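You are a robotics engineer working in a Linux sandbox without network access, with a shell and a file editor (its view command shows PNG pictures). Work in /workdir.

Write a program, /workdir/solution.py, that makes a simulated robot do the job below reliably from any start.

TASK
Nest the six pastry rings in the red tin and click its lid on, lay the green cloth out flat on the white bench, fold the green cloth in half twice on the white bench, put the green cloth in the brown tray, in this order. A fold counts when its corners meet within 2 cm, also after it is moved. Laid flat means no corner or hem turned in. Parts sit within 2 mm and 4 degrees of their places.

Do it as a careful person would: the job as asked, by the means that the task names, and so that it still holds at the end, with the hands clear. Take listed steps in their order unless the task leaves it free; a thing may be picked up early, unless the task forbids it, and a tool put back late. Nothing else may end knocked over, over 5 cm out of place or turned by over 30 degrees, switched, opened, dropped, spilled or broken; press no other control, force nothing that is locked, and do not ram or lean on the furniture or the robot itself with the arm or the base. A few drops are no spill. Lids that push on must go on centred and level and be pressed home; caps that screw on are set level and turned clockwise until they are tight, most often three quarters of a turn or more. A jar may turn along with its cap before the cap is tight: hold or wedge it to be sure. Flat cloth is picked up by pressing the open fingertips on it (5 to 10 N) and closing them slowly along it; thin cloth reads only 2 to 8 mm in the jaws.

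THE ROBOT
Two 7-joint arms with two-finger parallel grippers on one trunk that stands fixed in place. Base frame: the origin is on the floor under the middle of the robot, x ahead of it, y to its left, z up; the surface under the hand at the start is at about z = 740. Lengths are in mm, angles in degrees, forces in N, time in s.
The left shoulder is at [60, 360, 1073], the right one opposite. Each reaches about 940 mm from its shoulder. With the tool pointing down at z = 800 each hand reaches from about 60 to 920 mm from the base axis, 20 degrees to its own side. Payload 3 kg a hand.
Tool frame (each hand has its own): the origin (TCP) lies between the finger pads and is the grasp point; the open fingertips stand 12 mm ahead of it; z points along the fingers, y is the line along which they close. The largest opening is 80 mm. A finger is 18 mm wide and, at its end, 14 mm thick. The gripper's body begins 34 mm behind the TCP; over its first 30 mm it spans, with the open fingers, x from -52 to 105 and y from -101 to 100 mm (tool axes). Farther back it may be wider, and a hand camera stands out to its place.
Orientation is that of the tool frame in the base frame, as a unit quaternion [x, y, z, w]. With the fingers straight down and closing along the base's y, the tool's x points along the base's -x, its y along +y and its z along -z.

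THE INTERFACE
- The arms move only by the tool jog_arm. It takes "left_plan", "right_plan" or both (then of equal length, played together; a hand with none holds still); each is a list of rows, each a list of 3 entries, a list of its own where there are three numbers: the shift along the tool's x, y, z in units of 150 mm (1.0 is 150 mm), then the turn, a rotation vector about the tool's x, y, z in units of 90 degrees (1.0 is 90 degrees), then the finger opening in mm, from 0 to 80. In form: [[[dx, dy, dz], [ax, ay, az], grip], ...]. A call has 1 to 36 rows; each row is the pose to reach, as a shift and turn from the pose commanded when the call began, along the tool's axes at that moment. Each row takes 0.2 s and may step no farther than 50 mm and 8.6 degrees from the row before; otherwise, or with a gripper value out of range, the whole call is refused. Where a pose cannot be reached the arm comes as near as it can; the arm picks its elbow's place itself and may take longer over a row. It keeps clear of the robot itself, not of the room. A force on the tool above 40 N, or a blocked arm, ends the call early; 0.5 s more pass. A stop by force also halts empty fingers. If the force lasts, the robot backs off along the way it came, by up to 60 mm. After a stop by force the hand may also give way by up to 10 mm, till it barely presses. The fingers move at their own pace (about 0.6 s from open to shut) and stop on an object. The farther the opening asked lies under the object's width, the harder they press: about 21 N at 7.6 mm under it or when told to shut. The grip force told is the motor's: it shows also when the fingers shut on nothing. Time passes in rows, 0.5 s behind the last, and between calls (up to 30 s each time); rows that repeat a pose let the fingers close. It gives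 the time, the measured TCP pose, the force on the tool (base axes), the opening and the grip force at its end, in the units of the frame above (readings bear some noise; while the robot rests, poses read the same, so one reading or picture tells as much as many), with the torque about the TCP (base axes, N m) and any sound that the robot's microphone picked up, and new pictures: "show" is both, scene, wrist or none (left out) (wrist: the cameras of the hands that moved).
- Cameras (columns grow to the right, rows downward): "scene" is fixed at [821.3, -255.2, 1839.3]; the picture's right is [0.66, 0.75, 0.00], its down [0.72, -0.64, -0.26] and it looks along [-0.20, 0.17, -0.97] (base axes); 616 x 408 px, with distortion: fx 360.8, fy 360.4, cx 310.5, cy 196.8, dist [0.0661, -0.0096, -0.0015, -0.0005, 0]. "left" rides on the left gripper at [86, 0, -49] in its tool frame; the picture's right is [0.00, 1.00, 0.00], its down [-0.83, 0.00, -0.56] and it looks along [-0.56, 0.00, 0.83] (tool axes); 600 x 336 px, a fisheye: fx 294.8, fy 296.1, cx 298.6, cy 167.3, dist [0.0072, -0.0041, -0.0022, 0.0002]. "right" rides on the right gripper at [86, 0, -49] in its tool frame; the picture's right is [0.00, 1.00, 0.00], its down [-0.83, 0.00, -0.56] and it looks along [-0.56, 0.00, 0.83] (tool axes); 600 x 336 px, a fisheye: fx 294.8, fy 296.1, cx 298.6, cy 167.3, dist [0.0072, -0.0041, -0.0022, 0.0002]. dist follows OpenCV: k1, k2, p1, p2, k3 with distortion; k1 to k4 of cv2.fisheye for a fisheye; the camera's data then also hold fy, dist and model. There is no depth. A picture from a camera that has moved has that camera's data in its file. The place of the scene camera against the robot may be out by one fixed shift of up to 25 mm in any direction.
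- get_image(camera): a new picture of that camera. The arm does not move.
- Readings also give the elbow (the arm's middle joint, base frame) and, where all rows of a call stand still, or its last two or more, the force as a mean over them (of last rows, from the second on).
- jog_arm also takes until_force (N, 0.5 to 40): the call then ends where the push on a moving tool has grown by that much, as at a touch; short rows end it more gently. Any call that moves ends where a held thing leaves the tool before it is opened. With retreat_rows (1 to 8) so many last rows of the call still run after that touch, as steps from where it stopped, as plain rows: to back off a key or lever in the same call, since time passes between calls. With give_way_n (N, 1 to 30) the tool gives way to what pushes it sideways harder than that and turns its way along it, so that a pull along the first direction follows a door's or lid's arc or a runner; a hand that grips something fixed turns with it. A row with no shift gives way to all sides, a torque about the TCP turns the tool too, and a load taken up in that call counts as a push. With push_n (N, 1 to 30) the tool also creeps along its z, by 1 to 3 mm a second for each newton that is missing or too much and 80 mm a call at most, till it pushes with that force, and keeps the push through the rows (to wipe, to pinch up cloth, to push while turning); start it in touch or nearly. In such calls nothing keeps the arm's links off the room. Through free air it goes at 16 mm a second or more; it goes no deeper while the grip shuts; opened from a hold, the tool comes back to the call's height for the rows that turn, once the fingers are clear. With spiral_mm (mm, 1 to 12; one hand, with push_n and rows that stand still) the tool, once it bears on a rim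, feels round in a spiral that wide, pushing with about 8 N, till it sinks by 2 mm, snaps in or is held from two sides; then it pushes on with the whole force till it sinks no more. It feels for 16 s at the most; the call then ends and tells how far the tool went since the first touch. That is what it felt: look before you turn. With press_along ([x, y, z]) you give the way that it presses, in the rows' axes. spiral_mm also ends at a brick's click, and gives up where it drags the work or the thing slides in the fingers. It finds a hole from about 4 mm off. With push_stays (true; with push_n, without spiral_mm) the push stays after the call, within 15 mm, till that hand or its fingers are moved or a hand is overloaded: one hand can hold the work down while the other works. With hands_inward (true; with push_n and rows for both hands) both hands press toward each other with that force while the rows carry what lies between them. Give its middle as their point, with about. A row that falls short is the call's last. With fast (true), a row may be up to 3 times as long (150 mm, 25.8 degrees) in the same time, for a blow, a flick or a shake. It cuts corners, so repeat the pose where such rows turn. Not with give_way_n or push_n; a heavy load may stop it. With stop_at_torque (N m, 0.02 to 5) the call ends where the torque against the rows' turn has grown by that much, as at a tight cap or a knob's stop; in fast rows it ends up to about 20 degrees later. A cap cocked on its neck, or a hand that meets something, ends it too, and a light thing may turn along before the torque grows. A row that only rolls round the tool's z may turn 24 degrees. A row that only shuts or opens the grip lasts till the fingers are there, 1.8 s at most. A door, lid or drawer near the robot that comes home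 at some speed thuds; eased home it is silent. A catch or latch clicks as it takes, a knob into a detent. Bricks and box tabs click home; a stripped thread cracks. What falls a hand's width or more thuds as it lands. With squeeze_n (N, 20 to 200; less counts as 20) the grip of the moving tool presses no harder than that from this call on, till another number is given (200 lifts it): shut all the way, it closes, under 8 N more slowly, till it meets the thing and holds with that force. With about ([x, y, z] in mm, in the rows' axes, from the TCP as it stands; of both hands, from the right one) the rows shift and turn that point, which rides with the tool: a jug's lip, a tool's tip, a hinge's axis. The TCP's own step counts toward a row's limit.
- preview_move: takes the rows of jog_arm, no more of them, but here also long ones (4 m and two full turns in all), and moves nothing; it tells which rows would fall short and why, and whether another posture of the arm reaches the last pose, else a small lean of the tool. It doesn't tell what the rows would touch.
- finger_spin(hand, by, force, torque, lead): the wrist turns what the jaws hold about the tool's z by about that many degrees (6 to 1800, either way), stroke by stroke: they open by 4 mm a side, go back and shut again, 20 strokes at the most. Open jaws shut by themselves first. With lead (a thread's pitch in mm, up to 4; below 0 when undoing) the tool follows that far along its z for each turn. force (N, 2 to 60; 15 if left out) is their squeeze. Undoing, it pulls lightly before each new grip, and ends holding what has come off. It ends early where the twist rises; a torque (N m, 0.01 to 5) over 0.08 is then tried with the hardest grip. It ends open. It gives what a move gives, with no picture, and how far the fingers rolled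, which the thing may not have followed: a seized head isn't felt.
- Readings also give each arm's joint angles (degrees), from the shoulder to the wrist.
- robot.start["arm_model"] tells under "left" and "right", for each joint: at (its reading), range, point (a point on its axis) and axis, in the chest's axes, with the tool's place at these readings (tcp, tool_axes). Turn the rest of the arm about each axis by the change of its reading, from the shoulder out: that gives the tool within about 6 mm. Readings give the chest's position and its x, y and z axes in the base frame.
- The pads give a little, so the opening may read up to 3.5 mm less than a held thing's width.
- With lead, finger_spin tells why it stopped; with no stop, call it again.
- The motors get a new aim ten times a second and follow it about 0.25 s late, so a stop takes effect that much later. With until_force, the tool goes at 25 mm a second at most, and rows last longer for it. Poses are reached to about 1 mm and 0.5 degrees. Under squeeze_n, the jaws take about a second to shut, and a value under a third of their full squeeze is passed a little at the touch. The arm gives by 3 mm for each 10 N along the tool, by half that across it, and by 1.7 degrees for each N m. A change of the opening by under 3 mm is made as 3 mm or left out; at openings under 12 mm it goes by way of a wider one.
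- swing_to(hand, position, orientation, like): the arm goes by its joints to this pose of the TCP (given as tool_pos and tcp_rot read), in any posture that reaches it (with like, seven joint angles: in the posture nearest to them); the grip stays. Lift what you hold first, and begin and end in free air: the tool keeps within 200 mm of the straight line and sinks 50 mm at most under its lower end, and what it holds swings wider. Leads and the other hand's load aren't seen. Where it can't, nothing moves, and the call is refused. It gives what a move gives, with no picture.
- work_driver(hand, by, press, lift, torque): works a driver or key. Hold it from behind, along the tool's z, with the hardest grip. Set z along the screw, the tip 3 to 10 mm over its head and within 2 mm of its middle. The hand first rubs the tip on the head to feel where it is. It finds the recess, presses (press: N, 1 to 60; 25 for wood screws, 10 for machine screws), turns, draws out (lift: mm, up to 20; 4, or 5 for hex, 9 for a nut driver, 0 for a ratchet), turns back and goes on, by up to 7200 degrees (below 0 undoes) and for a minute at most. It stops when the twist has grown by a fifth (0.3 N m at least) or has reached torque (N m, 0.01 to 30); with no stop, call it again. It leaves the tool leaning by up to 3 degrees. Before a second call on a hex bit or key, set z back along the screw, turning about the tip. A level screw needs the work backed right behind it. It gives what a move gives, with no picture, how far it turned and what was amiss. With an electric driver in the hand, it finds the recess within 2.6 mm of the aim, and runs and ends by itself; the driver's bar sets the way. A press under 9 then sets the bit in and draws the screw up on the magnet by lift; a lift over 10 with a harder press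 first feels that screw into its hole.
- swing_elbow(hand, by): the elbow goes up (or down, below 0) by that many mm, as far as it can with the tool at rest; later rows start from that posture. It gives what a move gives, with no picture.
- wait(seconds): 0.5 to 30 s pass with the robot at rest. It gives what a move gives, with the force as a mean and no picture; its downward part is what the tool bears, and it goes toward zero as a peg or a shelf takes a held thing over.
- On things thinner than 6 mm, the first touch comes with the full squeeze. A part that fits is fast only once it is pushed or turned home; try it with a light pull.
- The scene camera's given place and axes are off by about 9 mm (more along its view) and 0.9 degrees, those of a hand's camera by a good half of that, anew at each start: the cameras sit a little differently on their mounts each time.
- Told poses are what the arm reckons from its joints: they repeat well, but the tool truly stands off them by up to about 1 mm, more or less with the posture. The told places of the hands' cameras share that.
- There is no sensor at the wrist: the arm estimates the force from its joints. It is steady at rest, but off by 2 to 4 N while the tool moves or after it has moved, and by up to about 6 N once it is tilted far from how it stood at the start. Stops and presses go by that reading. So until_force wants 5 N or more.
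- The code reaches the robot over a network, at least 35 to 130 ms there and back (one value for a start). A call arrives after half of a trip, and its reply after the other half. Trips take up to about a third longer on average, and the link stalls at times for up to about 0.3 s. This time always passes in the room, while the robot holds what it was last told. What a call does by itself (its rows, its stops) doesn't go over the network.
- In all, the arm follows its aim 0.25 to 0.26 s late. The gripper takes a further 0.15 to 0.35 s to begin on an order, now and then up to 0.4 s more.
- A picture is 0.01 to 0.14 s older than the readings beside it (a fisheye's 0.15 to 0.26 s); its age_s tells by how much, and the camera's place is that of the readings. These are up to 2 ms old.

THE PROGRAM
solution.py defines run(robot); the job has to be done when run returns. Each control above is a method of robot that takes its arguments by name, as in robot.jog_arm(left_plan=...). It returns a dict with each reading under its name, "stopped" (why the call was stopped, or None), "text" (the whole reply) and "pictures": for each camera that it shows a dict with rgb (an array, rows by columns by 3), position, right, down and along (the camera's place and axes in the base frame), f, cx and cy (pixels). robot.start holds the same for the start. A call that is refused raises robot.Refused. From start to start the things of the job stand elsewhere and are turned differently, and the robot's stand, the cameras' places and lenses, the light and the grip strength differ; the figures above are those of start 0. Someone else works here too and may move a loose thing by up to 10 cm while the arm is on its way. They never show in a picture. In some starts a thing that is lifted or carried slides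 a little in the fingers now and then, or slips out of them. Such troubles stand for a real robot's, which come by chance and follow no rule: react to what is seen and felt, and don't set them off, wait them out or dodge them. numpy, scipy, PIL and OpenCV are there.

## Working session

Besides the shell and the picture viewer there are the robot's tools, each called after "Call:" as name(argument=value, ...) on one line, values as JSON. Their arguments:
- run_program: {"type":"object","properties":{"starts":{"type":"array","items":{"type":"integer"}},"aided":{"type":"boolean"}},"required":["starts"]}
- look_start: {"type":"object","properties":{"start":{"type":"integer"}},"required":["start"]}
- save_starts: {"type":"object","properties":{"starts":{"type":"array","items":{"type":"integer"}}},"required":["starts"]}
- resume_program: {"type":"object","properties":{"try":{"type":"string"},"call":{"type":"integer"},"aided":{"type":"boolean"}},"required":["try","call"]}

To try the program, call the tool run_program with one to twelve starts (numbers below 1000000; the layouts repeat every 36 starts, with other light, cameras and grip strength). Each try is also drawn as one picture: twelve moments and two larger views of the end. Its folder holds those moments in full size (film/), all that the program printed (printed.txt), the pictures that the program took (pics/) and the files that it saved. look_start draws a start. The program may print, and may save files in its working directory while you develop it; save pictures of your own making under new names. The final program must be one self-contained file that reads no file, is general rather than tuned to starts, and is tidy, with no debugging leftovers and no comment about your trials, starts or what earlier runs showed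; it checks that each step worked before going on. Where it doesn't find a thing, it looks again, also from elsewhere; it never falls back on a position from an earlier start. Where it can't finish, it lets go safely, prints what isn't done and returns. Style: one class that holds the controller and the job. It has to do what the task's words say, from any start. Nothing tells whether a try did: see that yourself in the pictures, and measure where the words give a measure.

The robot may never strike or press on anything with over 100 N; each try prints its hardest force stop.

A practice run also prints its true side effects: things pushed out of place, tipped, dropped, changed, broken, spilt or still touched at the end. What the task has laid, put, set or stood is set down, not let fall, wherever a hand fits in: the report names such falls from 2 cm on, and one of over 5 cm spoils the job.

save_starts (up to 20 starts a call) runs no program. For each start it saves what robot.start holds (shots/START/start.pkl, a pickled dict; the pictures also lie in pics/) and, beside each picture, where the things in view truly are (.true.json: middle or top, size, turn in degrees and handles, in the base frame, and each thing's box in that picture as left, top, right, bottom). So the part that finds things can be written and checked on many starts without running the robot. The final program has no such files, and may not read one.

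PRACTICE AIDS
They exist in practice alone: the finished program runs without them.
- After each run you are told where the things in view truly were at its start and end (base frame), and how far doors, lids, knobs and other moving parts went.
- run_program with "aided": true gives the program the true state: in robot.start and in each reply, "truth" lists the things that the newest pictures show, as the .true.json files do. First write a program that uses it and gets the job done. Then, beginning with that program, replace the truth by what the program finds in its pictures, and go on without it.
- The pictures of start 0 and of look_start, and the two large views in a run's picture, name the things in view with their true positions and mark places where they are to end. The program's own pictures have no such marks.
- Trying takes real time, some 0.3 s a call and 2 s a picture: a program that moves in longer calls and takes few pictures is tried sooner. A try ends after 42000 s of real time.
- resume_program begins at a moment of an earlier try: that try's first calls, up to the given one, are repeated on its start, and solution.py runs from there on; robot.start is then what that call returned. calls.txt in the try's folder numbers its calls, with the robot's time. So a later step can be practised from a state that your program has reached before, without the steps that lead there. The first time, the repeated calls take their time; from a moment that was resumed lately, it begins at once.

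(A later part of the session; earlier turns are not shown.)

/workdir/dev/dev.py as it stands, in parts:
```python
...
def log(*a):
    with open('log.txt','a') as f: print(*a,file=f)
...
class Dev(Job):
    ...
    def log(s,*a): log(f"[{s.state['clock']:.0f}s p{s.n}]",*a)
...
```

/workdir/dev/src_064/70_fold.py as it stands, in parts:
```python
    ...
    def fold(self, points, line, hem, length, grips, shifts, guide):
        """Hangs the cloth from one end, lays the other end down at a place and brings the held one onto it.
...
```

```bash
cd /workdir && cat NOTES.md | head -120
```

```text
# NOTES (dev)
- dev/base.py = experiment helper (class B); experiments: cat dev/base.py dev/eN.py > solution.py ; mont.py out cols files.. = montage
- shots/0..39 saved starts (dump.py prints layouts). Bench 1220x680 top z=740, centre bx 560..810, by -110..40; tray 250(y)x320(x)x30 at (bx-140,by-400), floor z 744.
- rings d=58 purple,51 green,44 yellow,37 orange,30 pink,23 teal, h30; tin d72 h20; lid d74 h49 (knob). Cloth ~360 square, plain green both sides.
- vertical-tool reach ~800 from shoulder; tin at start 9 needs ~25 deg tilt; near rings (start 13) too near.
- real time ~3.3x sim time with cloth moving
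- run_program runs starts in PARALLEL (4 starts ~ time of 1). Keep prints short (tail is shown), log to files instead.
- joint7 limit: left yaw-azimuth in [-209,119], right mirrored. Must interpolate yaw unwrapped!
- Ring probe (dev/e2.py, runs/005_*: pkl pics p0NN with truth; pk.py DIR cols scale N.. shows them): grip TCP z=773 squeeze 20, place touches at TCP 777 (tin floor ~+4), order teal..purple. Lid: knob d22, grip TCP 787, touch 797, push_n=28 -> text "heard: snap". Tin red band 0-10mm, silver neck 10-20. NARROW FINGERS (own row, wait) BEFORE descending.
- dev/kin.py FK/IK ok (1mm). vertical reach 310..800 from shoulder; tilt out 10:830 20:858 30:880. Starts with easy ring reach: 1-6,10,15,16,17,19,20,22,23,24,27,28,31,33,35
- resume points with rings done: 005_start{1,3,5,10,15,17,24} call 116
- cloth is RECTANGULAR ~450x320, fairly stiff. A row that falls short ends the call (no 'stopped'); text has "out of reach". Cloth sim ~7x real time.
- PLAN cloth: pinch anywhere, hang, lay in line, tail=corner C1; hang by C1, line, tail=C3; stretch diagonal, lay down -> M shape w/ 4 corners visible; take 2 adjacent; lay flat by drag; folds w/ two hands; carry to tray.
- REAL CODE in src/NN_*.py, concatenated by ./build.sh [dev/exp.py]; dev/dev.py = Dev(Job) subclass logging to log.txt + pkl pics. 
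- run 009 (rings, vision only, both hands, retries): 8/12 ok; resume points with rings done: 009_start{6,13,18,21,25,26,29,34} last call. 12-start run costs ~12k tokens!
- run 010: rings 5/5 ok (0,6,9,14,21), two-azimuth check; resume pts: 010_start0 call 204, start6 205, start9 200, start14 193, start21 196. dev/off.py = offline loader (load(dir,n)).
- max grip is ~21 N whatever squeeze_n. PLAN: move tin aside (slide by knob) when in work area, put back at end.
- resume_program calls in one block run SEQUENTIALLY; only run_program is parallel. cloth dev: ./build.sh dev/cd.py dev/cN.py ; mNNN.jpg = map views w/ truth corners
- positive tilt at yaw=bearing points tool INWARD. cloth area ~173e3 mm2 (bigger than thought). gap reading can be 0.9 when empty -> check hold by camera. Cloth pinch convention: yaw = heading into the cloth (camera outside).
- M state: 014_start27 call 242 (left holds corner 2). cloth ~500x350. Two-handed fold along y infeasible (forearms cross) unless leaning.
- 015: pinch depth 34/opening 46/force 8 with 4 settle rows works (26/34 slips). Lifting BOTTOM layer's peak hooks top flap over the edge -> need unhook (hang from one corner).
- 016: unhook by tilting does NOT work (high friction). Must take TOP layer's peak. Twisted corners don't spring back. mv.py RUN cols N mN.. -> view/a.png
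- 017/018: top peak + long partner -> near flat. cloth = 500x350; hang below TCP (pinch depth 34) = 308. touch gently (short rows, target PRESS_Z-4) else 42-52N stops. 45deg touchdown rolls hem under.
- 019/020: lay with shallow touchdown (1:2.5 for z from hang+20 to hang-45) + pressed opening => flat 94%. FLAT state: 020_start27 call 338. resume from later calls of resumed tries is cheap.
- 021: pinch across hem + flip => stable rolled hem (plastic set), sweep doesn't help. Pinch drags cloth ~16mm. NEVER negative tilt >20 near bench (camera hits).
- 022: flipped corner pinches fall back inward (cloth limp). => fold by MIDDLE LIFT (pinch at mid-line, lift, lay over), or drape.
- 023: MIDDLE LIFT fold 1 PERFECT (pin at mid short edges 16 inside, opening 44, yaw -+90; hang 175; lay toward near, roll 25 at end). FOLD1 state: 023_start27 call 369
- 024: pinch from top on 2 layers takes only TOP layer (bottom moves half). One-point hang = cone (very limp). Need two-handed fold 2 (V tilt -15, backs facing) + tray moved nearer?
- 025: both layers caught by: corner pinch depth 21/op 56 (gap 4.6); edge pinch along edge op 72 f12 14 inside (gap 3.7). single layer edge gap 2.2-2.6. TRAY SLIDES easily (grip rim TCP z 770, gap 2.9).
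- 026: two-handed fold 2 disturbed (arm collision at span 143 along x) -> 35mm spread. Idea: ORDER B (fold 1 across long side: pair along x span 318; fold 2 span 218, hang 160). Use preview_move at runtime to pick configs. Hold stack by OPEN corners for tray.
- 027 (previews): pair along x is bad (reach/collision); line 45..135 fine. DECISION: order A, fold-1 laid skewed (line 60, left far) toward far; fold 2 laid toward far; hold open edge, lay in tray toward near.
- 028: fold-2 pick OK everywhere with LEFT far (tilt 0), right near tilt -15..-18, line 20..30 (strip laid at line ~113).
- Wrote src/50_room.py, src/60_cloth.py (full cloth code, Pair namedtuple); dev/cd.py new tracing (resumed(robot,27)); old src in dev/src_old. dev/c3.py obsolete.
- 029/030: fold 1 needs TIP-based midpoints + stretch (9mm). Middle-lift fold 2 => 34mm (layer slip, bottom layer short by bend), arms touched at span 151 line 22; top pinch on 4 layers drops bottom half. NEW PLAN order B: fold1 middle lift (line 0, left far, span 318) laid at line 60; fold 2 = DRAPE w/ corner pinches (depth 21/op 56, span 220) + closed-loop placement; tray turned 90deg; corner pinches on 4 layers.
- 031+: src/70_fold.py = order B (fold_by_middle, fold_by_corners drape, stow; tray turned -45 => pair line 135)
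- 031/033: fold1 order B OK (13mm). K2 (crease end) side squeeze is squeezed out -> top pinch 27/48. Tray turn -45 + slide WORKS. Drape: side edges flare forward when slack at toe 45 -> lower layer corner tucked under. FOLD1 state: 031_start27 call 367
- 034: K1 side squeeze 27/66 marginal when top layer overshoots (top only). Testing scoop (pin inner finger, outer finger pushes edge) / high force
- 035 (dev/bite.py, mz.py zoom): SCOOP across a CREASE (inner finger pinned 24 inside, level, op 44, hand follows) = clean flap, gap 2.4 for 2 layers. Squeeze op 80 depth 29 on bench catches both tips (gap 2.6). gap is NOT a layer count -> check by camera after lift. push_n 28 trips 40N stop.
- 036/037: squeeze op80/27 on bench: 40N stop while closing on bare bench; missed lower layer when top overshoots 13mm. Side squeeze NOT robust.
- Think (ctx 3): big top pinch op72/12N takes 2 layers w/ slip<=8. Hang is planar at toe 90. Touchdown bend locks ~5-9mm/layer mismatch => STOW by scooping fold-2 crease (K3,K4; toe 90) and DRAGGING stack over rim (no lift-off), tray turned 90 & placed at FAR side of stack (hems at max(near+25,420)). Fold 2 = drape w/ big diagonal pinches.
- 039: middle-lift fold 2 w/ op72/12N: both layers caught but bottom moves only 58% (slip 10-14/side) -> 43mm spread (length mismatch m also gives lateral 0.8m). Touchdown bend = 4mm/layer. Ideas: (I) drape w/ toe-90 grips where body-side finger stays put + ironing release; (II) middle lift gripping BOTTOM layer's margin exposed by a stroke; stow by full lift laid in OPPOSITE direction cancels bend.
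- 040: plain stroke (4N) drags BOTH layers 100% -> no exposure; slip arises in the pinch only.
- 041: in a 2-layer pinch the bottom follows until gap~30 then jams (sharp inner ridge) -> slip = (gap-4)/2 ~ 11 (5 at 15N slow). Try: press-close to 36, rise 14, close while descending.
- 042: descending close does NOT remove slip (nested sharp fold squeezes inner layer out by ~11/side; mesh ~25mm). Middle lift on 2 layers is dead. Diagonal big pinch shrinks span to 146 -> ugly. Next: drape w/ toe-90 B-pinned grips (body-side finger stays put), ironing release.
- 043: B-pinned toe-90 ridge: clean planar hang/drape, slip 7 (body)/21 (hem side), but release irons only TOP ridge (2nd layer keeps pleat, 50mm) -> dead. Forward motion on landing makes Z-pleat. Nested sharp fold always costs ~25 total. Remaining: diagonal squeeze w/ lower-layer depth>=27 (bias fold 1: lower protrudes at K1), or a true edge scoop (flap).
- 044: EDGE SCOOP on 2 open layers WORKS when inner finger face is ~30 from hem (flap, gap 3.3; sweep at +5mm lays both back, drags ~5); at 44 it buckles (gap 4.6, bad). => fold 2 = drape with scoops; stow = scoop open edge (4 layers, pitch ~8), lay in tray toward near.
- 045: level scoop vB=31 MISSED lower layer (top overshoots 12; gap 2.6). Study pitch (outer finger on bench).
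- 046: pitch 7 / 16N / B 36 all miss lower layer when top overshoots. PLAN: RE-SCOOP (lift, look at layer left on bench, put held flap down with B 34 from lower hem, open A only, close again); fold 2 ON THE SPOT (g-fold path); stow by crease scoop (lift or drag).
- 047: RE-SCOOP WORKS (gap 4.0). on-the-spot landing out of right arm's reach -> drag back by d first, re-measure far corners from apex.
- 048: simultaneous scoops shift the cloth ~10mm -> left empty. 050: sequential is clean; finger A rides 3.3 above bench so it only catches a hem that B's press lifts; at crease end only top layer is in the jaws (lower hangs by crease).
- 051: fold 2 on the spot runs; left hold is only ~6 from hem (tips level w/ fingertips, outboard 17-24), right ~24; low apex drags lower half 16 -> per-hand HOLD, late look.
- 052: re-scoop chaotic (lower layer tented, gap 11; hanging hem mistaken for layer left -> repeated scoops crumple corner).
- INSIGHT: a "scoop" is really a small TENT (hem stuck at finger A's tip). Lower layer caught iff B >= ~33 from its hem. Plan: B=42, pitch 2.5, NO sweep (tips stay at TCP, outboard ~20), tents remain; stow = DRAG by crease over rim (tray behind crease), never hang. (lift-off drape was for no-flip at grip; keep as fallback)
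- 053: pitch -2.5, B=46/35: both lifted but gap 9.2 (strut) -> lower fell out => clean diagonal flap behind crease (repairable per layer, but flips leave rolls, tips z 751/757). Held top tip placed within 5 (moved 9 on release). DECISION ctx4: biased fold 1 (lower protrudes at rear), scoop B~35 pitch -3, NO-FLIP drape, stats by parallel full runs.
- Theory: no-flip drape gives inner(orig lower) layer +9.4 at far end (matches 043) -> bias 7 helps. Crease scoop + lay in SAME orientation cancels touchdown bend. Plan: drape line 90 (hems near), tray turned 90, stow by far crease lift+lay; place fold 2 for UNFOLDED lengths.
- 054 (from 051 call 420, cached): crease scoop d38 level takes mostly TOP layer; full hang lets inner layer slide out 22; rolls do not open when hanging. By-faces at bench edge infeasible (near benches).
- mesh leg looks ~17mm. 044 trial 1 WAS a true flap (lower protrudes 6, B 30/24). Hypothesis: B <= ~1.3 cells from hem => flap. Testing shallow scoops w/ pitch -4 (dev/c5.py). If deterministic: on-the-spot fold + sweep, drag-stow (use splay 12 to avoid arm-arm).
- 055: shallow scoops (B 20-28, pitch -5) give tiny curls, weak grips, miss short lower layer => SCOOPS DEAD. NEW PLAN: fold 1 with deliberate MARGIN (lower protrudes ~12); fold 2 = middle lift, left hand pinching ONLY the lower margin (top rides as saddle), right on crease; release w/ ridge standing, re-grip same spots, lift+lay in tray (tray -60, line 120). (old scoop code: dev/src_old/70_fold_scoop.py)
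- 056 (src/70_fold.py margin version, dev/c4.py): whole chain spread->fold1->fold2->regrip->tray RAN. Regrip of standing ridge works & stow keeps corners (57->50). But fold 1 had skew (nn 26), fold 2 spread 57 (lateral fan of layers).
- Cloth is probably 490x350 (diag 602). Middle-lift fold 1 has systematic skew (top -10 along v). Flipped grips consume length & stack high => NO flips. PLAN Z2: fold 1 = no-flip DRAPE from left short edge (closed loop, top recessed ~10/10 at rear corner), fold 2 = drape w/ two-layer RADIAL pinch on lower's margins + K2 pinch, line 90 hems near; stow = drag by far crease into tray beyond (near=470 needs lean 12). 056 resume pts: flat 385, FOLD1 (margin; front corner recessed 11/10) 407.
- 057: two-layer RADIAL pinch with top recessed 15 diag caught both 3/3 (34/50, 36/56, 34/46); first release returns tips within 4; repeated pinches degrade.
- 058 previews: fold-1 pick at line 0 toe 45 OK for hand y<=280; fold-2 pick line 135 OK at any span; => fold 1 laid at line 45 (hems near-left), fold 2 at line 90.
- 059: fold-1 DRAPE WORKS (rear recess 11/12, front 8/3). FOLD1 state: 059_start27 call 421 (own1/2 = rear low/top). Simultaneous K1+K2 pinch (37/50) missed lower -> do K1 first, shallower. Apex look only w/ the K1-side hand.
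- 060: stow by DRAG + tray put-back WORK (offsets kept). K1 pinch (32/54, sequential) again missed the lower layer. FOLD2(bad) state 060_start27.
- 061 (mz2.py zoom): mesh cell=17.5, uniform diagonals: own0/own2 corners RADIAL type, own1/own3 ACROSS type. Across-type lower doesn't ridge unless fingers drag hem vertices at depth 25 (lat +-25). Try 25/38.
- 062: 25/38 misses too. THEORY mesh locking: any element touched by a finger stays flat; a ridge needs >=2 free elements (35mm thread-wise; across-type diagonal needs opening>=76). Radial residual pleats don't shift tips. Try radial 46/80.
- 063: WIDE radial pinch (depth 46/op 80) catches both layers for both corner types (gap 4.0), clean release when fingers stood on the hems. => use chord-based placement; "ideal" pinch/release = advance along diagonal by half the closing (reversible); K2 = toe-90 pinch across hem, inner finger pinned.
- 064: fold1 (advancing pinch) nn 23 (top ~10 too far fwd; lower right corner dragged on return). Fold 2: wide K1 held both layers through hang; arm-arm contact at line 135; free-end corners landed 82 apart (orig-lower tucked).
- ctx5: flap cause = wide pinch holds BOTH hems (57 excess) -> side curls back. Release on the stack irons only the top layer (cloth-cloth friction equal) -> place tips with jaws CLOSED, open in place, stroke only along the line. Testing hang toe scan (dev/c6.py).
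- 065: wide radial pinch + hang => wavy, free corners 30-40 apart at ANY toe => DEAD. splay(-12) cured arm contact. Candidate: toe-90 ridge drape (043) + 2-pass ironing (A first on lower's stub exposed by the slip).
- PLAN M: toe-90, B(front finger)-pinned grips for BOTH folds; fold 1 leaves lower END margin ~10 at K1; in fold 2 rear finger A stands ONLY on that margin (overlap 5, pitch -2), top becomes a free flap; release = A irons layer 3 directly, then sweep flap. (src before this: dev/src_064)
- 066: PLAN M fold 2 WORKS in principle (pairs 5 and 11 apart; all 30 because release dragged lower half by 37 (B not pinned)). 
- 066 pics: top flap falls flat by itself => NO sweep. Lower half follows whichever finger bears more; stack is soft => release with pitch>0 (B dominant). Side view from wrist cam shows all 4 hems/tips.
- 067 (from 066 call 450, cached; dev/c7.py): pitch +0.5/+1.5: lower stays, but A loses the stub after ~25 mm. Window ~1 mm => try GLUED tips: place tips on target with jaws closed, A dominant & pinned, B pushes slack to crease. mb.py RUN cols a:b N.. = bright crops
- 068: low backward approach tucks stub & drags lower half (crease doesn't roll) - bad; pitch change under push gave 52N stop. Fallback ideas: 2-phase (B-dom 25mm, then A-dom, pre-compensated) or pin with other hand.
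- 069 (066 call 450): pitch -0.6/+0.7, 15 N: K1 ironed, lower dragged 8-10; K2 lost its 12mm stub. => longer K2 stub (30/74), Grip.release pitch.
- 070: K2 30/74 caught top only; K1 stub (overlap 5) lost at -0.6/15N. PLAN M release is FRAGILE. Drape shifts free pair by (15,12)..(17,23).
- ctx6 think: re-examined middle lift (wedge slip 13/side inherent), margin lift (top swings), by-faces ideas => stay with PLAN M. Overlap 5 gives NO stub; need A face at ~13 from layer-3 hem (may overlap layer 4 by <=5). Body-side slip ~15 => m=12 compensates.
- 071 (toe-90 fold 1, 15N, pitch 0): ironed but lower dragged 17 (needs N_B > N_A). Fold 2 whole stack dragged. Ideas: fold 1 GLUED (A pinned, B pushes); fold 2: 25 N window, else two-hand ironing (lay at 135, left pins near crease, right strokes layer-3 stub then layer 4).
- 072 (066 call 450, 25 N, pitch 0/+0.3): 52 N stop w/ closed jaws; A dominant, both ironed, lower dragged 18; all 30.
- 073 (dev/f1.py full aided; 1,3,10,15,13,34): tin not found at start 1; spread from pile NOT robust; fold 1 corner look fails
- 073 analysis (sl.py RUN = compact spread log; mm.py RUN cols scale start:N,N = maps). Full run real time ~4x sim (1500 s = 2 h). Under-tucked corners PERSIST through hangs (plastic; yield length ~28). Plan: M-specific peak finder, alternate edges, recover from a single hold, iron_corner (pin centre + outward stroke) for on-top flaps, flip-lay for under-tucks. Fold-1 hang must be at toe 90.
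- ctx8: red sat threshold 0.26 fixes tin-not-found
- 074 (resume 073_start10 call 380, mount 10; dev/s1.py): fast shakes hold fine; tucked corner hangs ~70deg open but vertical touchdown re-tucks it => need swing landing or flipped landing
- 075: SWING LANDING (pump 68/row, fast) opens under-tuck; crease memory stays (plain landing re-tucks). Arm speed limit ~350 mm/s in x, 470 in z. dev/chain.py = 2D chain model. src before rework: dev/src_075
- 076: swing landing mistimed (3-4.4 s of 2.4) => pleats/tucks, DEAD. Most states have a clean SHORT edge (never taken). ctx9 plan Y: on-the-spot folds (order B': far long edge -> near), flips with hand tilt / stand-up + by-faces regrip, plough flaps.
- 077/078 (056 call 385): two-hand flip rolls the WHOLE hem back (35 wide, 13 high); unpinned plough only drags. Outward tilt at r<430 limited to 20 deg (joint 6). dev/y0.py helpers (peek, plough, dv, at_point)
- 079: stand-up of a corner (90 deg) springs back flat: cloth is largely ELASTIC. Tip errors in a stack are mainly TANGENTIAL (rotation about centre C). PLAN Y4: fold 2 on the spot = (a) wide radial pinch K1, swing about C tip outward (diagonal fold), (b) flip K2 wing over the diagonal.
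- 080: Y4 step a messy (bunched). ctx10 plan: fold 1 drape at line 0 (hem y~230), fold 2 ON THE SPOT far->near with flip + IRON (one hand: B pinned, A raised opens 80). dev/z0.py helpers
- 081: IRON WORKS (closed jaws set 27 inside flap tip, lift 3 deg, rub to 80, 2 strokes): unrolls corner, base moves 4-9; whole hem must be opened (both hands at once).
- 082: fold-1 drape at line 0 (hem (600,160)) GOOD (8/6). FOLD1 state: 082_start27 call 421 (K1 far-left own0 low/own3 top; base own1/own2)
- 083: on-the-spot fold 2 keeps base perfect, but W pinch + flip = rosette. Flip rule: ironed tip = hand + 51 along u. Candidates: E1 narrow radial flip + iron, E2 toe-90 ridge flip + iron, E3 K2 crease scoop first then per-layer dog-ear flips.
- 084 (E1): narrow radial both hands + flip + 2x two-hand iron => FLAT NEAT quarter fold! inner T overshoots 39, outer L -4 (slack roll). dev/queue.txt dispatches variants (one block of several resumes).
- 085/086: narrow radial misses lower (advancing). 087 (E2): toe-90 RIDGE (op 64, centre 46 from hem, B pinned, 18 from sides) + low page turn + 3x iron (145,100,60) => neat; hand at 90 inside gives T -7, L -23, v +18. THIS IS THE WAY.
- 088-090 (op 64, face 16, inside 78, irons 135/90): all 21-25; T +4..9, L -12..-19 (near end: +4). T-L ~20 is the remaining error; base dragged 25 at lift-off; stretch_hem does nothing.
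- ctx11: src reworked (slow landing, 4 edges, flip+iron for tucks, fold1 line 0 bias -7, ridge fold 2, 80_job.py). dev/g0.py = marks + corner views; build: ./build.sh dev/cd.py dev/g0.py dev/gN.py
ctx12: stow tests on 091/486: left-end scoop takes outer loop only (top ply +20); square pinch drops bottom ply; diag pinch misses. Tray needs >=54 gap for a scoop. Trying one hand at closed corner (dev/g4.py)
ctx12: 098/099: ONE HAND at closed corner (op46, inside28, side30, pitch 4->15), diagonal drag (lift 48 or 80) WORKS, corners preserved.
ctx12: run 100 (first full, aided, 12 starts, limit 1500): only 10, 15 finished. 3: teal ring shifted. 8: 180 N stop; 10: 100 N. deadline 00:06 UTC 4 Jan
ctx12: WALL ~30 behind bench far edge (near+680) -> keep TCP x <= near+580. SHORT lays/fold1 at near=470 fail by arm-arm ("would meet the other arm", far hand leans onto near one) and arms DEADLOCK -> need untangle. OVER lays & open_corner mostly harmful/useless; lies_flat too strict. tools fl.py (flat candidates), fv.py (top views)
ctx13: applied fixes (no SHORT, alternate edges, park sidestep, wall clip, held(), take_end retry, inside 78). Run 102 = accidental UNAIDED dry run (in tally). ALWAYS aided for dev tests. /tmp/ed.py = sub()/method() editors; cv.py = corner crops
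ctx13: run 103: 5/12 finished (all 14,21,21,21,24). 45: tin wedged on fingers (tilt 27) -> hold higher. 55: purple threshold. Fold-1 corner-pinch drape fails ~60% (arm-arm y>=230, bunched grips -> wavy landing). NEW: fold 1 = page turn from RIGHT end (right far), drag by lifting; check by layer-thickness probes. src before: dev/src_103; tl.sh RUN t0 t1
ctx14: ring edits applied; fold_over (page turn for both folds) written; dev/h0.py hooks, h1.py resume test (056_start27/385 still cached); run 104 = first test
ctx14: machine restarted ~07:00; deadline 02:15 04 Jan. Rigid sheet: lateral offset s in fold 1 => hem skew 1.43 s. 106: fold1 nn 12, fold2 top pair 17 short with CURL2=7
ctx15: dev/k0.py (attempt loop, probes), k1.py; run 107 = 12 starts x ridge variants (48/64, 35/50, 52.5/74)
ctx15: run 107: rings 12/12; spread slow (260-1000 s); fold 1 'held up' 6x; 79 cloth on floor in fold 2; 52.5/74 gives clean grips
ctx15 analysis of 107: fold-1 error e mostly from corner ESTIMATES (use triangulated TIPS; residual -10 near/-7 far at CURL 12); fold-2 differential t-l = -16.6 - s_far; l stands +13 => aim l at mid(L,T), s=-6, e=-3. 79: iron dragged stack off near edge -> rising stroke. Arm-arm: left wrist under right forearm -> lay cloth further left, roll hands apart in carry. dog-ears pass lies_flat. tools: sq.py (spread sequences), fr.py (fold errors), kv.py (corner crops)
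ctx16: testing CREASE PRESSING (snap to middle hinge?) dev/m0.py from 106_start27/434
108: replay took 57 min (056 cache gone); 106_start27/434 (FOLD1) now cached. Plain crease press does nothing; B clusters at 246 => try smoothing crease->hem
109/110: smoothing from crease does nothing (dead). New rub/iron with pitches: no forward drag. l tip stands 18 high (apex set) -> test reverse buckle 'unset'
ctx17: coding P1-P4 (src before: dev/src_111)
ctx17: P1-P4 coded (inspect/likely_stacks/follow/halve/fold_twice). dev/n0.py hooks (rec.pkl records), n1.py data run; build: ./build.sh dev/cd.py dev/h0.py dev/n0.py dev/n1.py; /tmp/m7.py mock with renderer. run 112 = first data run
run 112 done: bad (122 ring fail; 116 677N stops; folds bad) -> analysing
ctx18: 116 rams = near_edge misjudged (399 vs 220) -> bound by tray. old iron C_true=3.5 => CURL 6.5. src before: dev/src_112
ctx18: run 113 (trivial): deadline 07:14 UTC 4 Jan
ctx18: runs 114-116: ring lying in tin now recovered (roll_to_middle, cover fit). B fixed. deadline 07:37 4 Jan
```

```bash
cd /workdir && python3 - <<'E'
import glob,re
for d in sorted(glob.glob('runs/107_*')+glob.glob('runs/106_*')):
    for blk in open(d+'/log.txt').read().split('] plan ')[1:]:
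        if blk[0]!='1': continue
        m=re.search(r'MARK fold.*|fold_over FAILED',blk)
        if not m: continue
        blk=blk[:m.end()]
        print(d)
        L=[l for l in blk.split('\n') if re.search('touch|ironed|released|MARK fold|!',l)]
        for l in L[-6:]: print('   ',l[:140])
E
```

```text
runs/106_start27
    [854s p30]   ironed L[406,90,3] T[-4,-13,1] t[17,7,-1] l[21,2,18] all 34 top 24
    [857s p33] PROFILE ironed 32 L[406,90,3] T[-4,-13,1] t[17,7,-1] l[21,2,18] all 34 top 24
    [863s p33] touch left z 759.3 Fz 2 right z 757.9 Fz 1
    [875s p34]   ironed L[409,89,3] T[-5,-13,0] t[16,7,-1] l[17,5,12] all 31 top 25
    [879s p37] PROFILE ironed 36 L[409,89,3] T[-5,-13,0] t[16,7,-1] l[17,5,12] all 31 top 25
    [879s p38] MARK fold2 L[409,89,3] T[-5,-13,0] t[16,7,-1] l[17,5,12] all 31 top 25
runs/107_start106
    [932s p92] touch left z 757.1 Fz 2 right z 756.1 Fz 2
    [959s p96] touch left z 759.4 Fz 2 right z 758.4 Fz 2
    [967s p97]   ironed L[484,40,9] T[-5,-9,-4] t[33,-9,23] l[49,-7,19] all 59 top 33
    [973s p97] touch left z 759.7 Fz 1 right z 758.9 Fz -0
    [981s p98]   ironed L[486,43,5] T[-5,-11,-2] t[-18,-7,-2] l[-9,-5,2] all 19 top 19
    [981s p99] MARK fold2 L[486,43,5] T[-5,-11,-2] t[-18,-7,-2] l[-9,-5,2] all 19 top 19
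runs/107_start76
    [1317s p107] touch left z 756.2 Fz 1 right z 756.1 Fz -2
    [1345s p111] touch left z 759.2 Fz 2 right z 758.5 Fz 1
    [1353s p112]   ironed L[386,74,4] T[-4,-8,4] t[23,-14,23] l[58,-3,12] all 63 top 37
    [1359s p112] touch left z 758.7 Fz 2 right z 757.4 Fz -1
    [1367s p113]   ironed L[387,75,4] T[-4,-8,2] t[-4,-12,2] l[4,7,12] all 23 top 23
    [1367s p114] MARK fold2 L[387,75,4] T[-4,-8,2] t[-4,-12,2] l[4,7,12] all 23 top 23
runs/107_start78
    [1378s p119] touch left z 755.7 Fz -1 right z 757.4 Fz 1
    [1400s p123] touch left z 758.2 Fz -2 right z 760.0 Fz 3
    [1408s p124]   ironed L[422,203,2] T[-10,-27,-1] t[-15,-20,1] l[28,-25,38] all 57 top 40
    [1414s p124] touch left z 756.9 Fz -1 right z 758.0 Fz 3
    [1422s p125]   ironed L[424,203,1] T[-10,-27,0] t[-15,-20,1] l[-11,-5,4] all 29 top 17
    [1422s p126] MARK fold2 L[424,203,1] T[-10,-27,0] t[-15,-20,1] l[-11,-5,4] all 29 top 17
runs/107_start79
    [716s p93] touch left z 756.7 Fz 2 right z 756.6 Fz 2
    [738s p97] touch left z 757.7 Fz 3 right z 758.4 Fz 4
    [746s p98]   ironed L[420,123,8] T[-11,-15,-2] t[15,-29,36] l[40,-36,38] all 68 top 46
    [752s p98] touch left z 757.1 Fz 3 right z 755.1 Fz 2
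    [760s p99]   ironed L[413,31,-683] T[52,87,-51] t[-8,108,-56] l[-68,31,-37] all 133 top -662
    [760s p100] MARK fold2 L[416,34,-689] T[49,85,-45] t[-11,105,-50] l[-73,35,-34] all 132 top -662
runs/107_start90
    [706s p85] touch left z 756.2 Fz 2 right z 756.1 Fz 3
    [733s p89] touch left z 758.5 Fz 2 right z 757.5 Fz 2
    [741s p90]   ironed L[428,88,3] T[-17,-15,-2] t[-16,-6,3] l[0,-4,23] all 32 top 26
    [748s p90] touch left z 758.4 Fz 2 right z 757.4 Fz -0
    [756s p91]   ironed L[431,87,3] T[-17,-15,-2] t[-16,-6,3] l[-14,1,16] all 24 top 22
    [756s p92] MARK fold2 L[431,87,3] T[-17,-15,-2] t[-16,-6,3] l[-14,1,16] all 24 top 22
runs/107_start90
    [1137s p131] touch left z 756.4 Fz 2 right z 756.1 Fz -1
    [1165s p135] touch left z 758.7 Fz 2 right z 757.7 Fz 1
    [1173s p136]   ironed L[449,103,4] T[1,-15,5] t[2,-7,0] l[64,-6,7] all 65 top 34
    [1180s p136] touch left z 758.6 Fz 3 right z 758.2 Fz 0
    [1188s p137]   ironed L[449,100,3] T[1,-14,4] t[2,-3,1] l[13,-2,16] all 21 top 20
    [1188s p138] MARK fold2 L[449,100,3] T[1,-14,4] t[2,-3,1] l[13,-2,16] all 21 top 20
runs/107_start92
    [842s p97] touch left z 754.3 Fz 2 right z 755.8 Fz -0
    [870s p101] touch left z 758.1 Fz 2 right z 758.0 Fz 1
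    [881s p102]   ironed L[404,91,1] T[2,-14,4] t[2,2,5] l[50,-12,7] all 52 top 37
    [888s p102] touch left z 756.9 Fz 3 right z 757.2 Fz 0
    [900s p103]   ironed L[383,86,1] T[1,-15,5] t[-1,2,7] l[27,-26,55] all 67 top 56
    [900s p104] MARK fold2 L[383,86,2] T[1,-15,4] t[-1,2,6] l[27,-26,54] all 66 top 56
runs/107_start92
    [1388s p147] touch left z 758.1 Fz 0 right z 757.0 Fz -2
    [1410s p151] touch left z 759.7 Fz 2 right z 757.6 Fz -0
    [1419s p152]   ironed L[403,87,1] T[-4,-9,2] t[3,2,9] l[32,-10,20] all 40 top 28
    [1425s p152] touch left z 759.5 Fz 1 right z 757.6 Fz -1
    [1433s p153]   ironed L[406,87,1] T[-4,-9,2] t[2,2,5] l[25,-9,19] all 34 top 20
    [1433s p154] MARK fold2 L[406,87,1] T[-4,-9,2] t[2,2,5] l[25,-9,19] all 34 top 20
runs/107_start95
    [1010s p104] touch left z 756.4 Fz 1 right z 756.5 Fz 1
    [1032s p108] touch left z 757.6 Fz -1 right z 758.5 Fz 3
    [1044s p109]   ironed L[479,90,6] T[-15,-30,12] t[1,-18,30] l[14,-30,43] all 54 top 49
    [1050s p109] touch left z 757.5 Fz 1 right z 757.3 Fz -0
    [1057s p110]   ironed L[464,97,7] T[-20,-23,6] t[-14,-7,12] l[12,-29,32] all 45 top 40
    [1057s p111] MARK fold2 L[464,97,7] T[-19,-23,6] t[-14,-7,11] l[12,-30,35] all 48 top 42
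```

```bash
cd /workdir && grep -n "!" runs/112_start133/log.txt | cut -c1-170 | sed -n 1,60p; ls runs/112_start133 | grep -v "^p[0-9]\|^m[0-9]"; head -c 600 runs/112_start133/calls.txt
```

```text
7:[306s p50]   ! heard: snap
83:[723s p81]   ! right hand out of reach, approached as far as the arm can: row 2 (row 2: joint 1, 2 at its end (1 is at the shoulder); short by 14.0 mm and 0.0 degrees)
87:[733s p81]   ! right hand out of reach, approached as far as the arm can: row 12 (row 12: joint 1 at its end (1 is at the shoulder); short by 11.0 mm and 7.0 degrees)
91:[734s p82]   ! right hand out of reach, approached as far as the arm can: row 1 (row 1: joint 1 at its end (1 is at the shoulder); short by 8.0 mm and 6.0 degrees)
95:[735s p83]   ! right hand out of reach, approached as far as the arm can: row 1 (row 1: joint 1 at its end (1 is at the shoulder); short by 5.0 mm and 4.0 degrees)
99:[736s p84]   ! right hand out of reach, approached as far as the arm can: row 1 (row 1: joint 1 at its end (1 is at the shoulder); short by 9.0 mm and 7.0 degrees)
104:[739s p85]   ! the right forearm leant on something, up to 37 N
105:[739s p85]   ! hardest press of base, trunk or arm so far: 32 N
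106:[739s p85]   ! stopped in row 12 (right hand): the arm was blocked; the commanded pose is now the measured one
107:[741s p85]   ! the right forearm leant on something, up to 47 N
108:[741s p85]   ! hardest press of base, trunk or arm so far: 37 N
109:[741s p85]   ! stopped in row 2 (right hand): the arm was blocked; the commanded pose is now the measured one
110:[746s p85]   ! the right forearm leant on something, up to 55 N
111:[746s p85]   ! hardest press of base, trunk or arm so far: 41 N
112:[748s p85]   ! hardest press of base, trunk or arm so far: 41 N
113:[749s p85]   ! hardest press of base, trunk or arm so far: 41 N
114:[751s p85]   ! hardest press of base, trunk or arm so far: 41 N
116:[755s p85]   ! hardest press of base, trunk or arm so far: 41 N
119:[757s p85]   ! the right forearm leant on something, up to 76 N
120:[757s p85]   ! hardest press of base, trunk or arm so far: 41 N
121:[757s p85]   ! stopped in row 3 (right hand): the arm was blocked; the commanded pose is now the measured one
122:[761s p85]   ! hardest press of base, trunk or arm so far: 41 N
123:[765s p85]   ! hardest press of base, trunk or arm so far: 41 N
125:[770s p85]   ! hardest press of base, trunk or arm so far: 41 N
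129:[773s p86]   ! hardest press of base, trunk or arm so far: 41 N
130:[774s p86]   ! hardest press of base, trunk or arm so far: 41 N
131:[776s p86]   ! hardest press of base, trunk or arm so far: 41 N
132:[778s p86]   ! hardest press of base, trunk or arm so far: 41 N
134:[782s p86]   ! hardest press of base, trunk or arm so far: 41 N
136:[783s p86]   ! hardest press of base, trunk or arm so far: 41 N
137:[785s p86]   ! hardest press of base, trunk or arm so far: 41 N
138:[786s p86]   ! hardest press of base, trunk or arm so far: 41 N
139:[789s p86]   ! hardest press of base, trunk or arm so far: 41 N
140:[794s p86]   ! hardest press of base, trunk or arm so far: 41 N
141:[798s p86]   ! hardest press of base, trunk or arm so far: 41 N
143:[801s p86]   ! hardest press of base, trunk or arm so far: 41 N
147:[805s p87]   ! hardest press of base, trunk or arm so far: 41 N
148:[806s p87]   ! hardest press of base, trunk or arm so far: 41 N
149:[808s p87]   ! hardest press of base, trunk or arm so far: 41 N
150:[810s p87]   ! hardest press of base, trunk or arm so far: 41 N
152:[814s p87]   ! hardest press of base, trunk or arm so far: 41 N
154:[817s p87]   ! hardest press of base, trunk or arm so far: 41 N
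155:[822s p87]   ! hardest press of base, trunk or arm so far: 41 N
157:[824s p87]   ! hardest press of base, trunk or arm so far: 41 N
158:[830s p87]   ! hardest press of base, trunk or arm so far: 41 N
160:[831s p87]   ! hardest press of base, trunk or arm so far: 41 N
161:[834s p87]   ! hardest press of base, trunk or arm so far: 41 N
162:[835s p87]   ! hardest press of base, trunk or arm so far: 41 N
163:[836s p87]   ! hardest press of base, trunk or arm so far: 41 N
165:[840s p87]   ! hardest press of base, trunk or arm so far: 41 N
166:[844s p87]   ! hardest press of base, trunk or arm so far: 41 N
170:[848s p88]   ! hardest press of base, trunk or arm so far: 41 N
171:[852s p88]   ! hardest press of base, trunk or arm so far: 41 N
172:[858s p89]   ! hardest press of base, trunk or arm so far: 41 N
178:[862s p90]   ! hardest press of base, trunk or arm so far: 41 N
179:[868s p90]   ! hardest press of base, trunk or arm so far: 41 N
180:[869s p90]   ! hardest press of base, trunk or arm so far: 41 N
181:[870s p92]   ! hardest press of base, trunk or arm so far: 41 N
182:[872s p92]   ! hardest press of base, trunk or arm so far: 41 N
183:[873s p92]   ! hardest press of base, trunk or arm so far: 41 N
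calls.txt
film
film.png
log.txt
pics
printed.txt
rec.pkl
solution.py
1 2.6 s jog_arm
2 4.6 s jog_arm
3 4.7 s get_image
4 7.3 s jog_arm
5 7.4 s get_image
6 11.0 s jog_arm
7 11.1 s get_image
8 13.9 s jog_arm
9 14.0 s get_image
10 19.4 s jog_arm
11 19.5 s get_image
12 21.6 s jog_arm
13 21.7 s get_image
14 25.3 s jog_arm
15 25.4 s get_image
16 29.1 s jog_arm
17 29.1 s get_image
18 32.8 s jog_arm
19 32.9 s get_image
20 35.4 s jog_arm
21 35.5 s get_image
22 40.7 s jog_arm
23 43.1 s swing_to
24 47.5 s jog_arm
25 47.6 s get_image
26 49.9 s jog_arm
27 50.0 s get_image
28 54.4 s jog_arm
29 54.5 s get_image
30 62.4 s jog_arm
31 62.5 s get_image
32 66.6 s jog_arm
33 71.4 s
```

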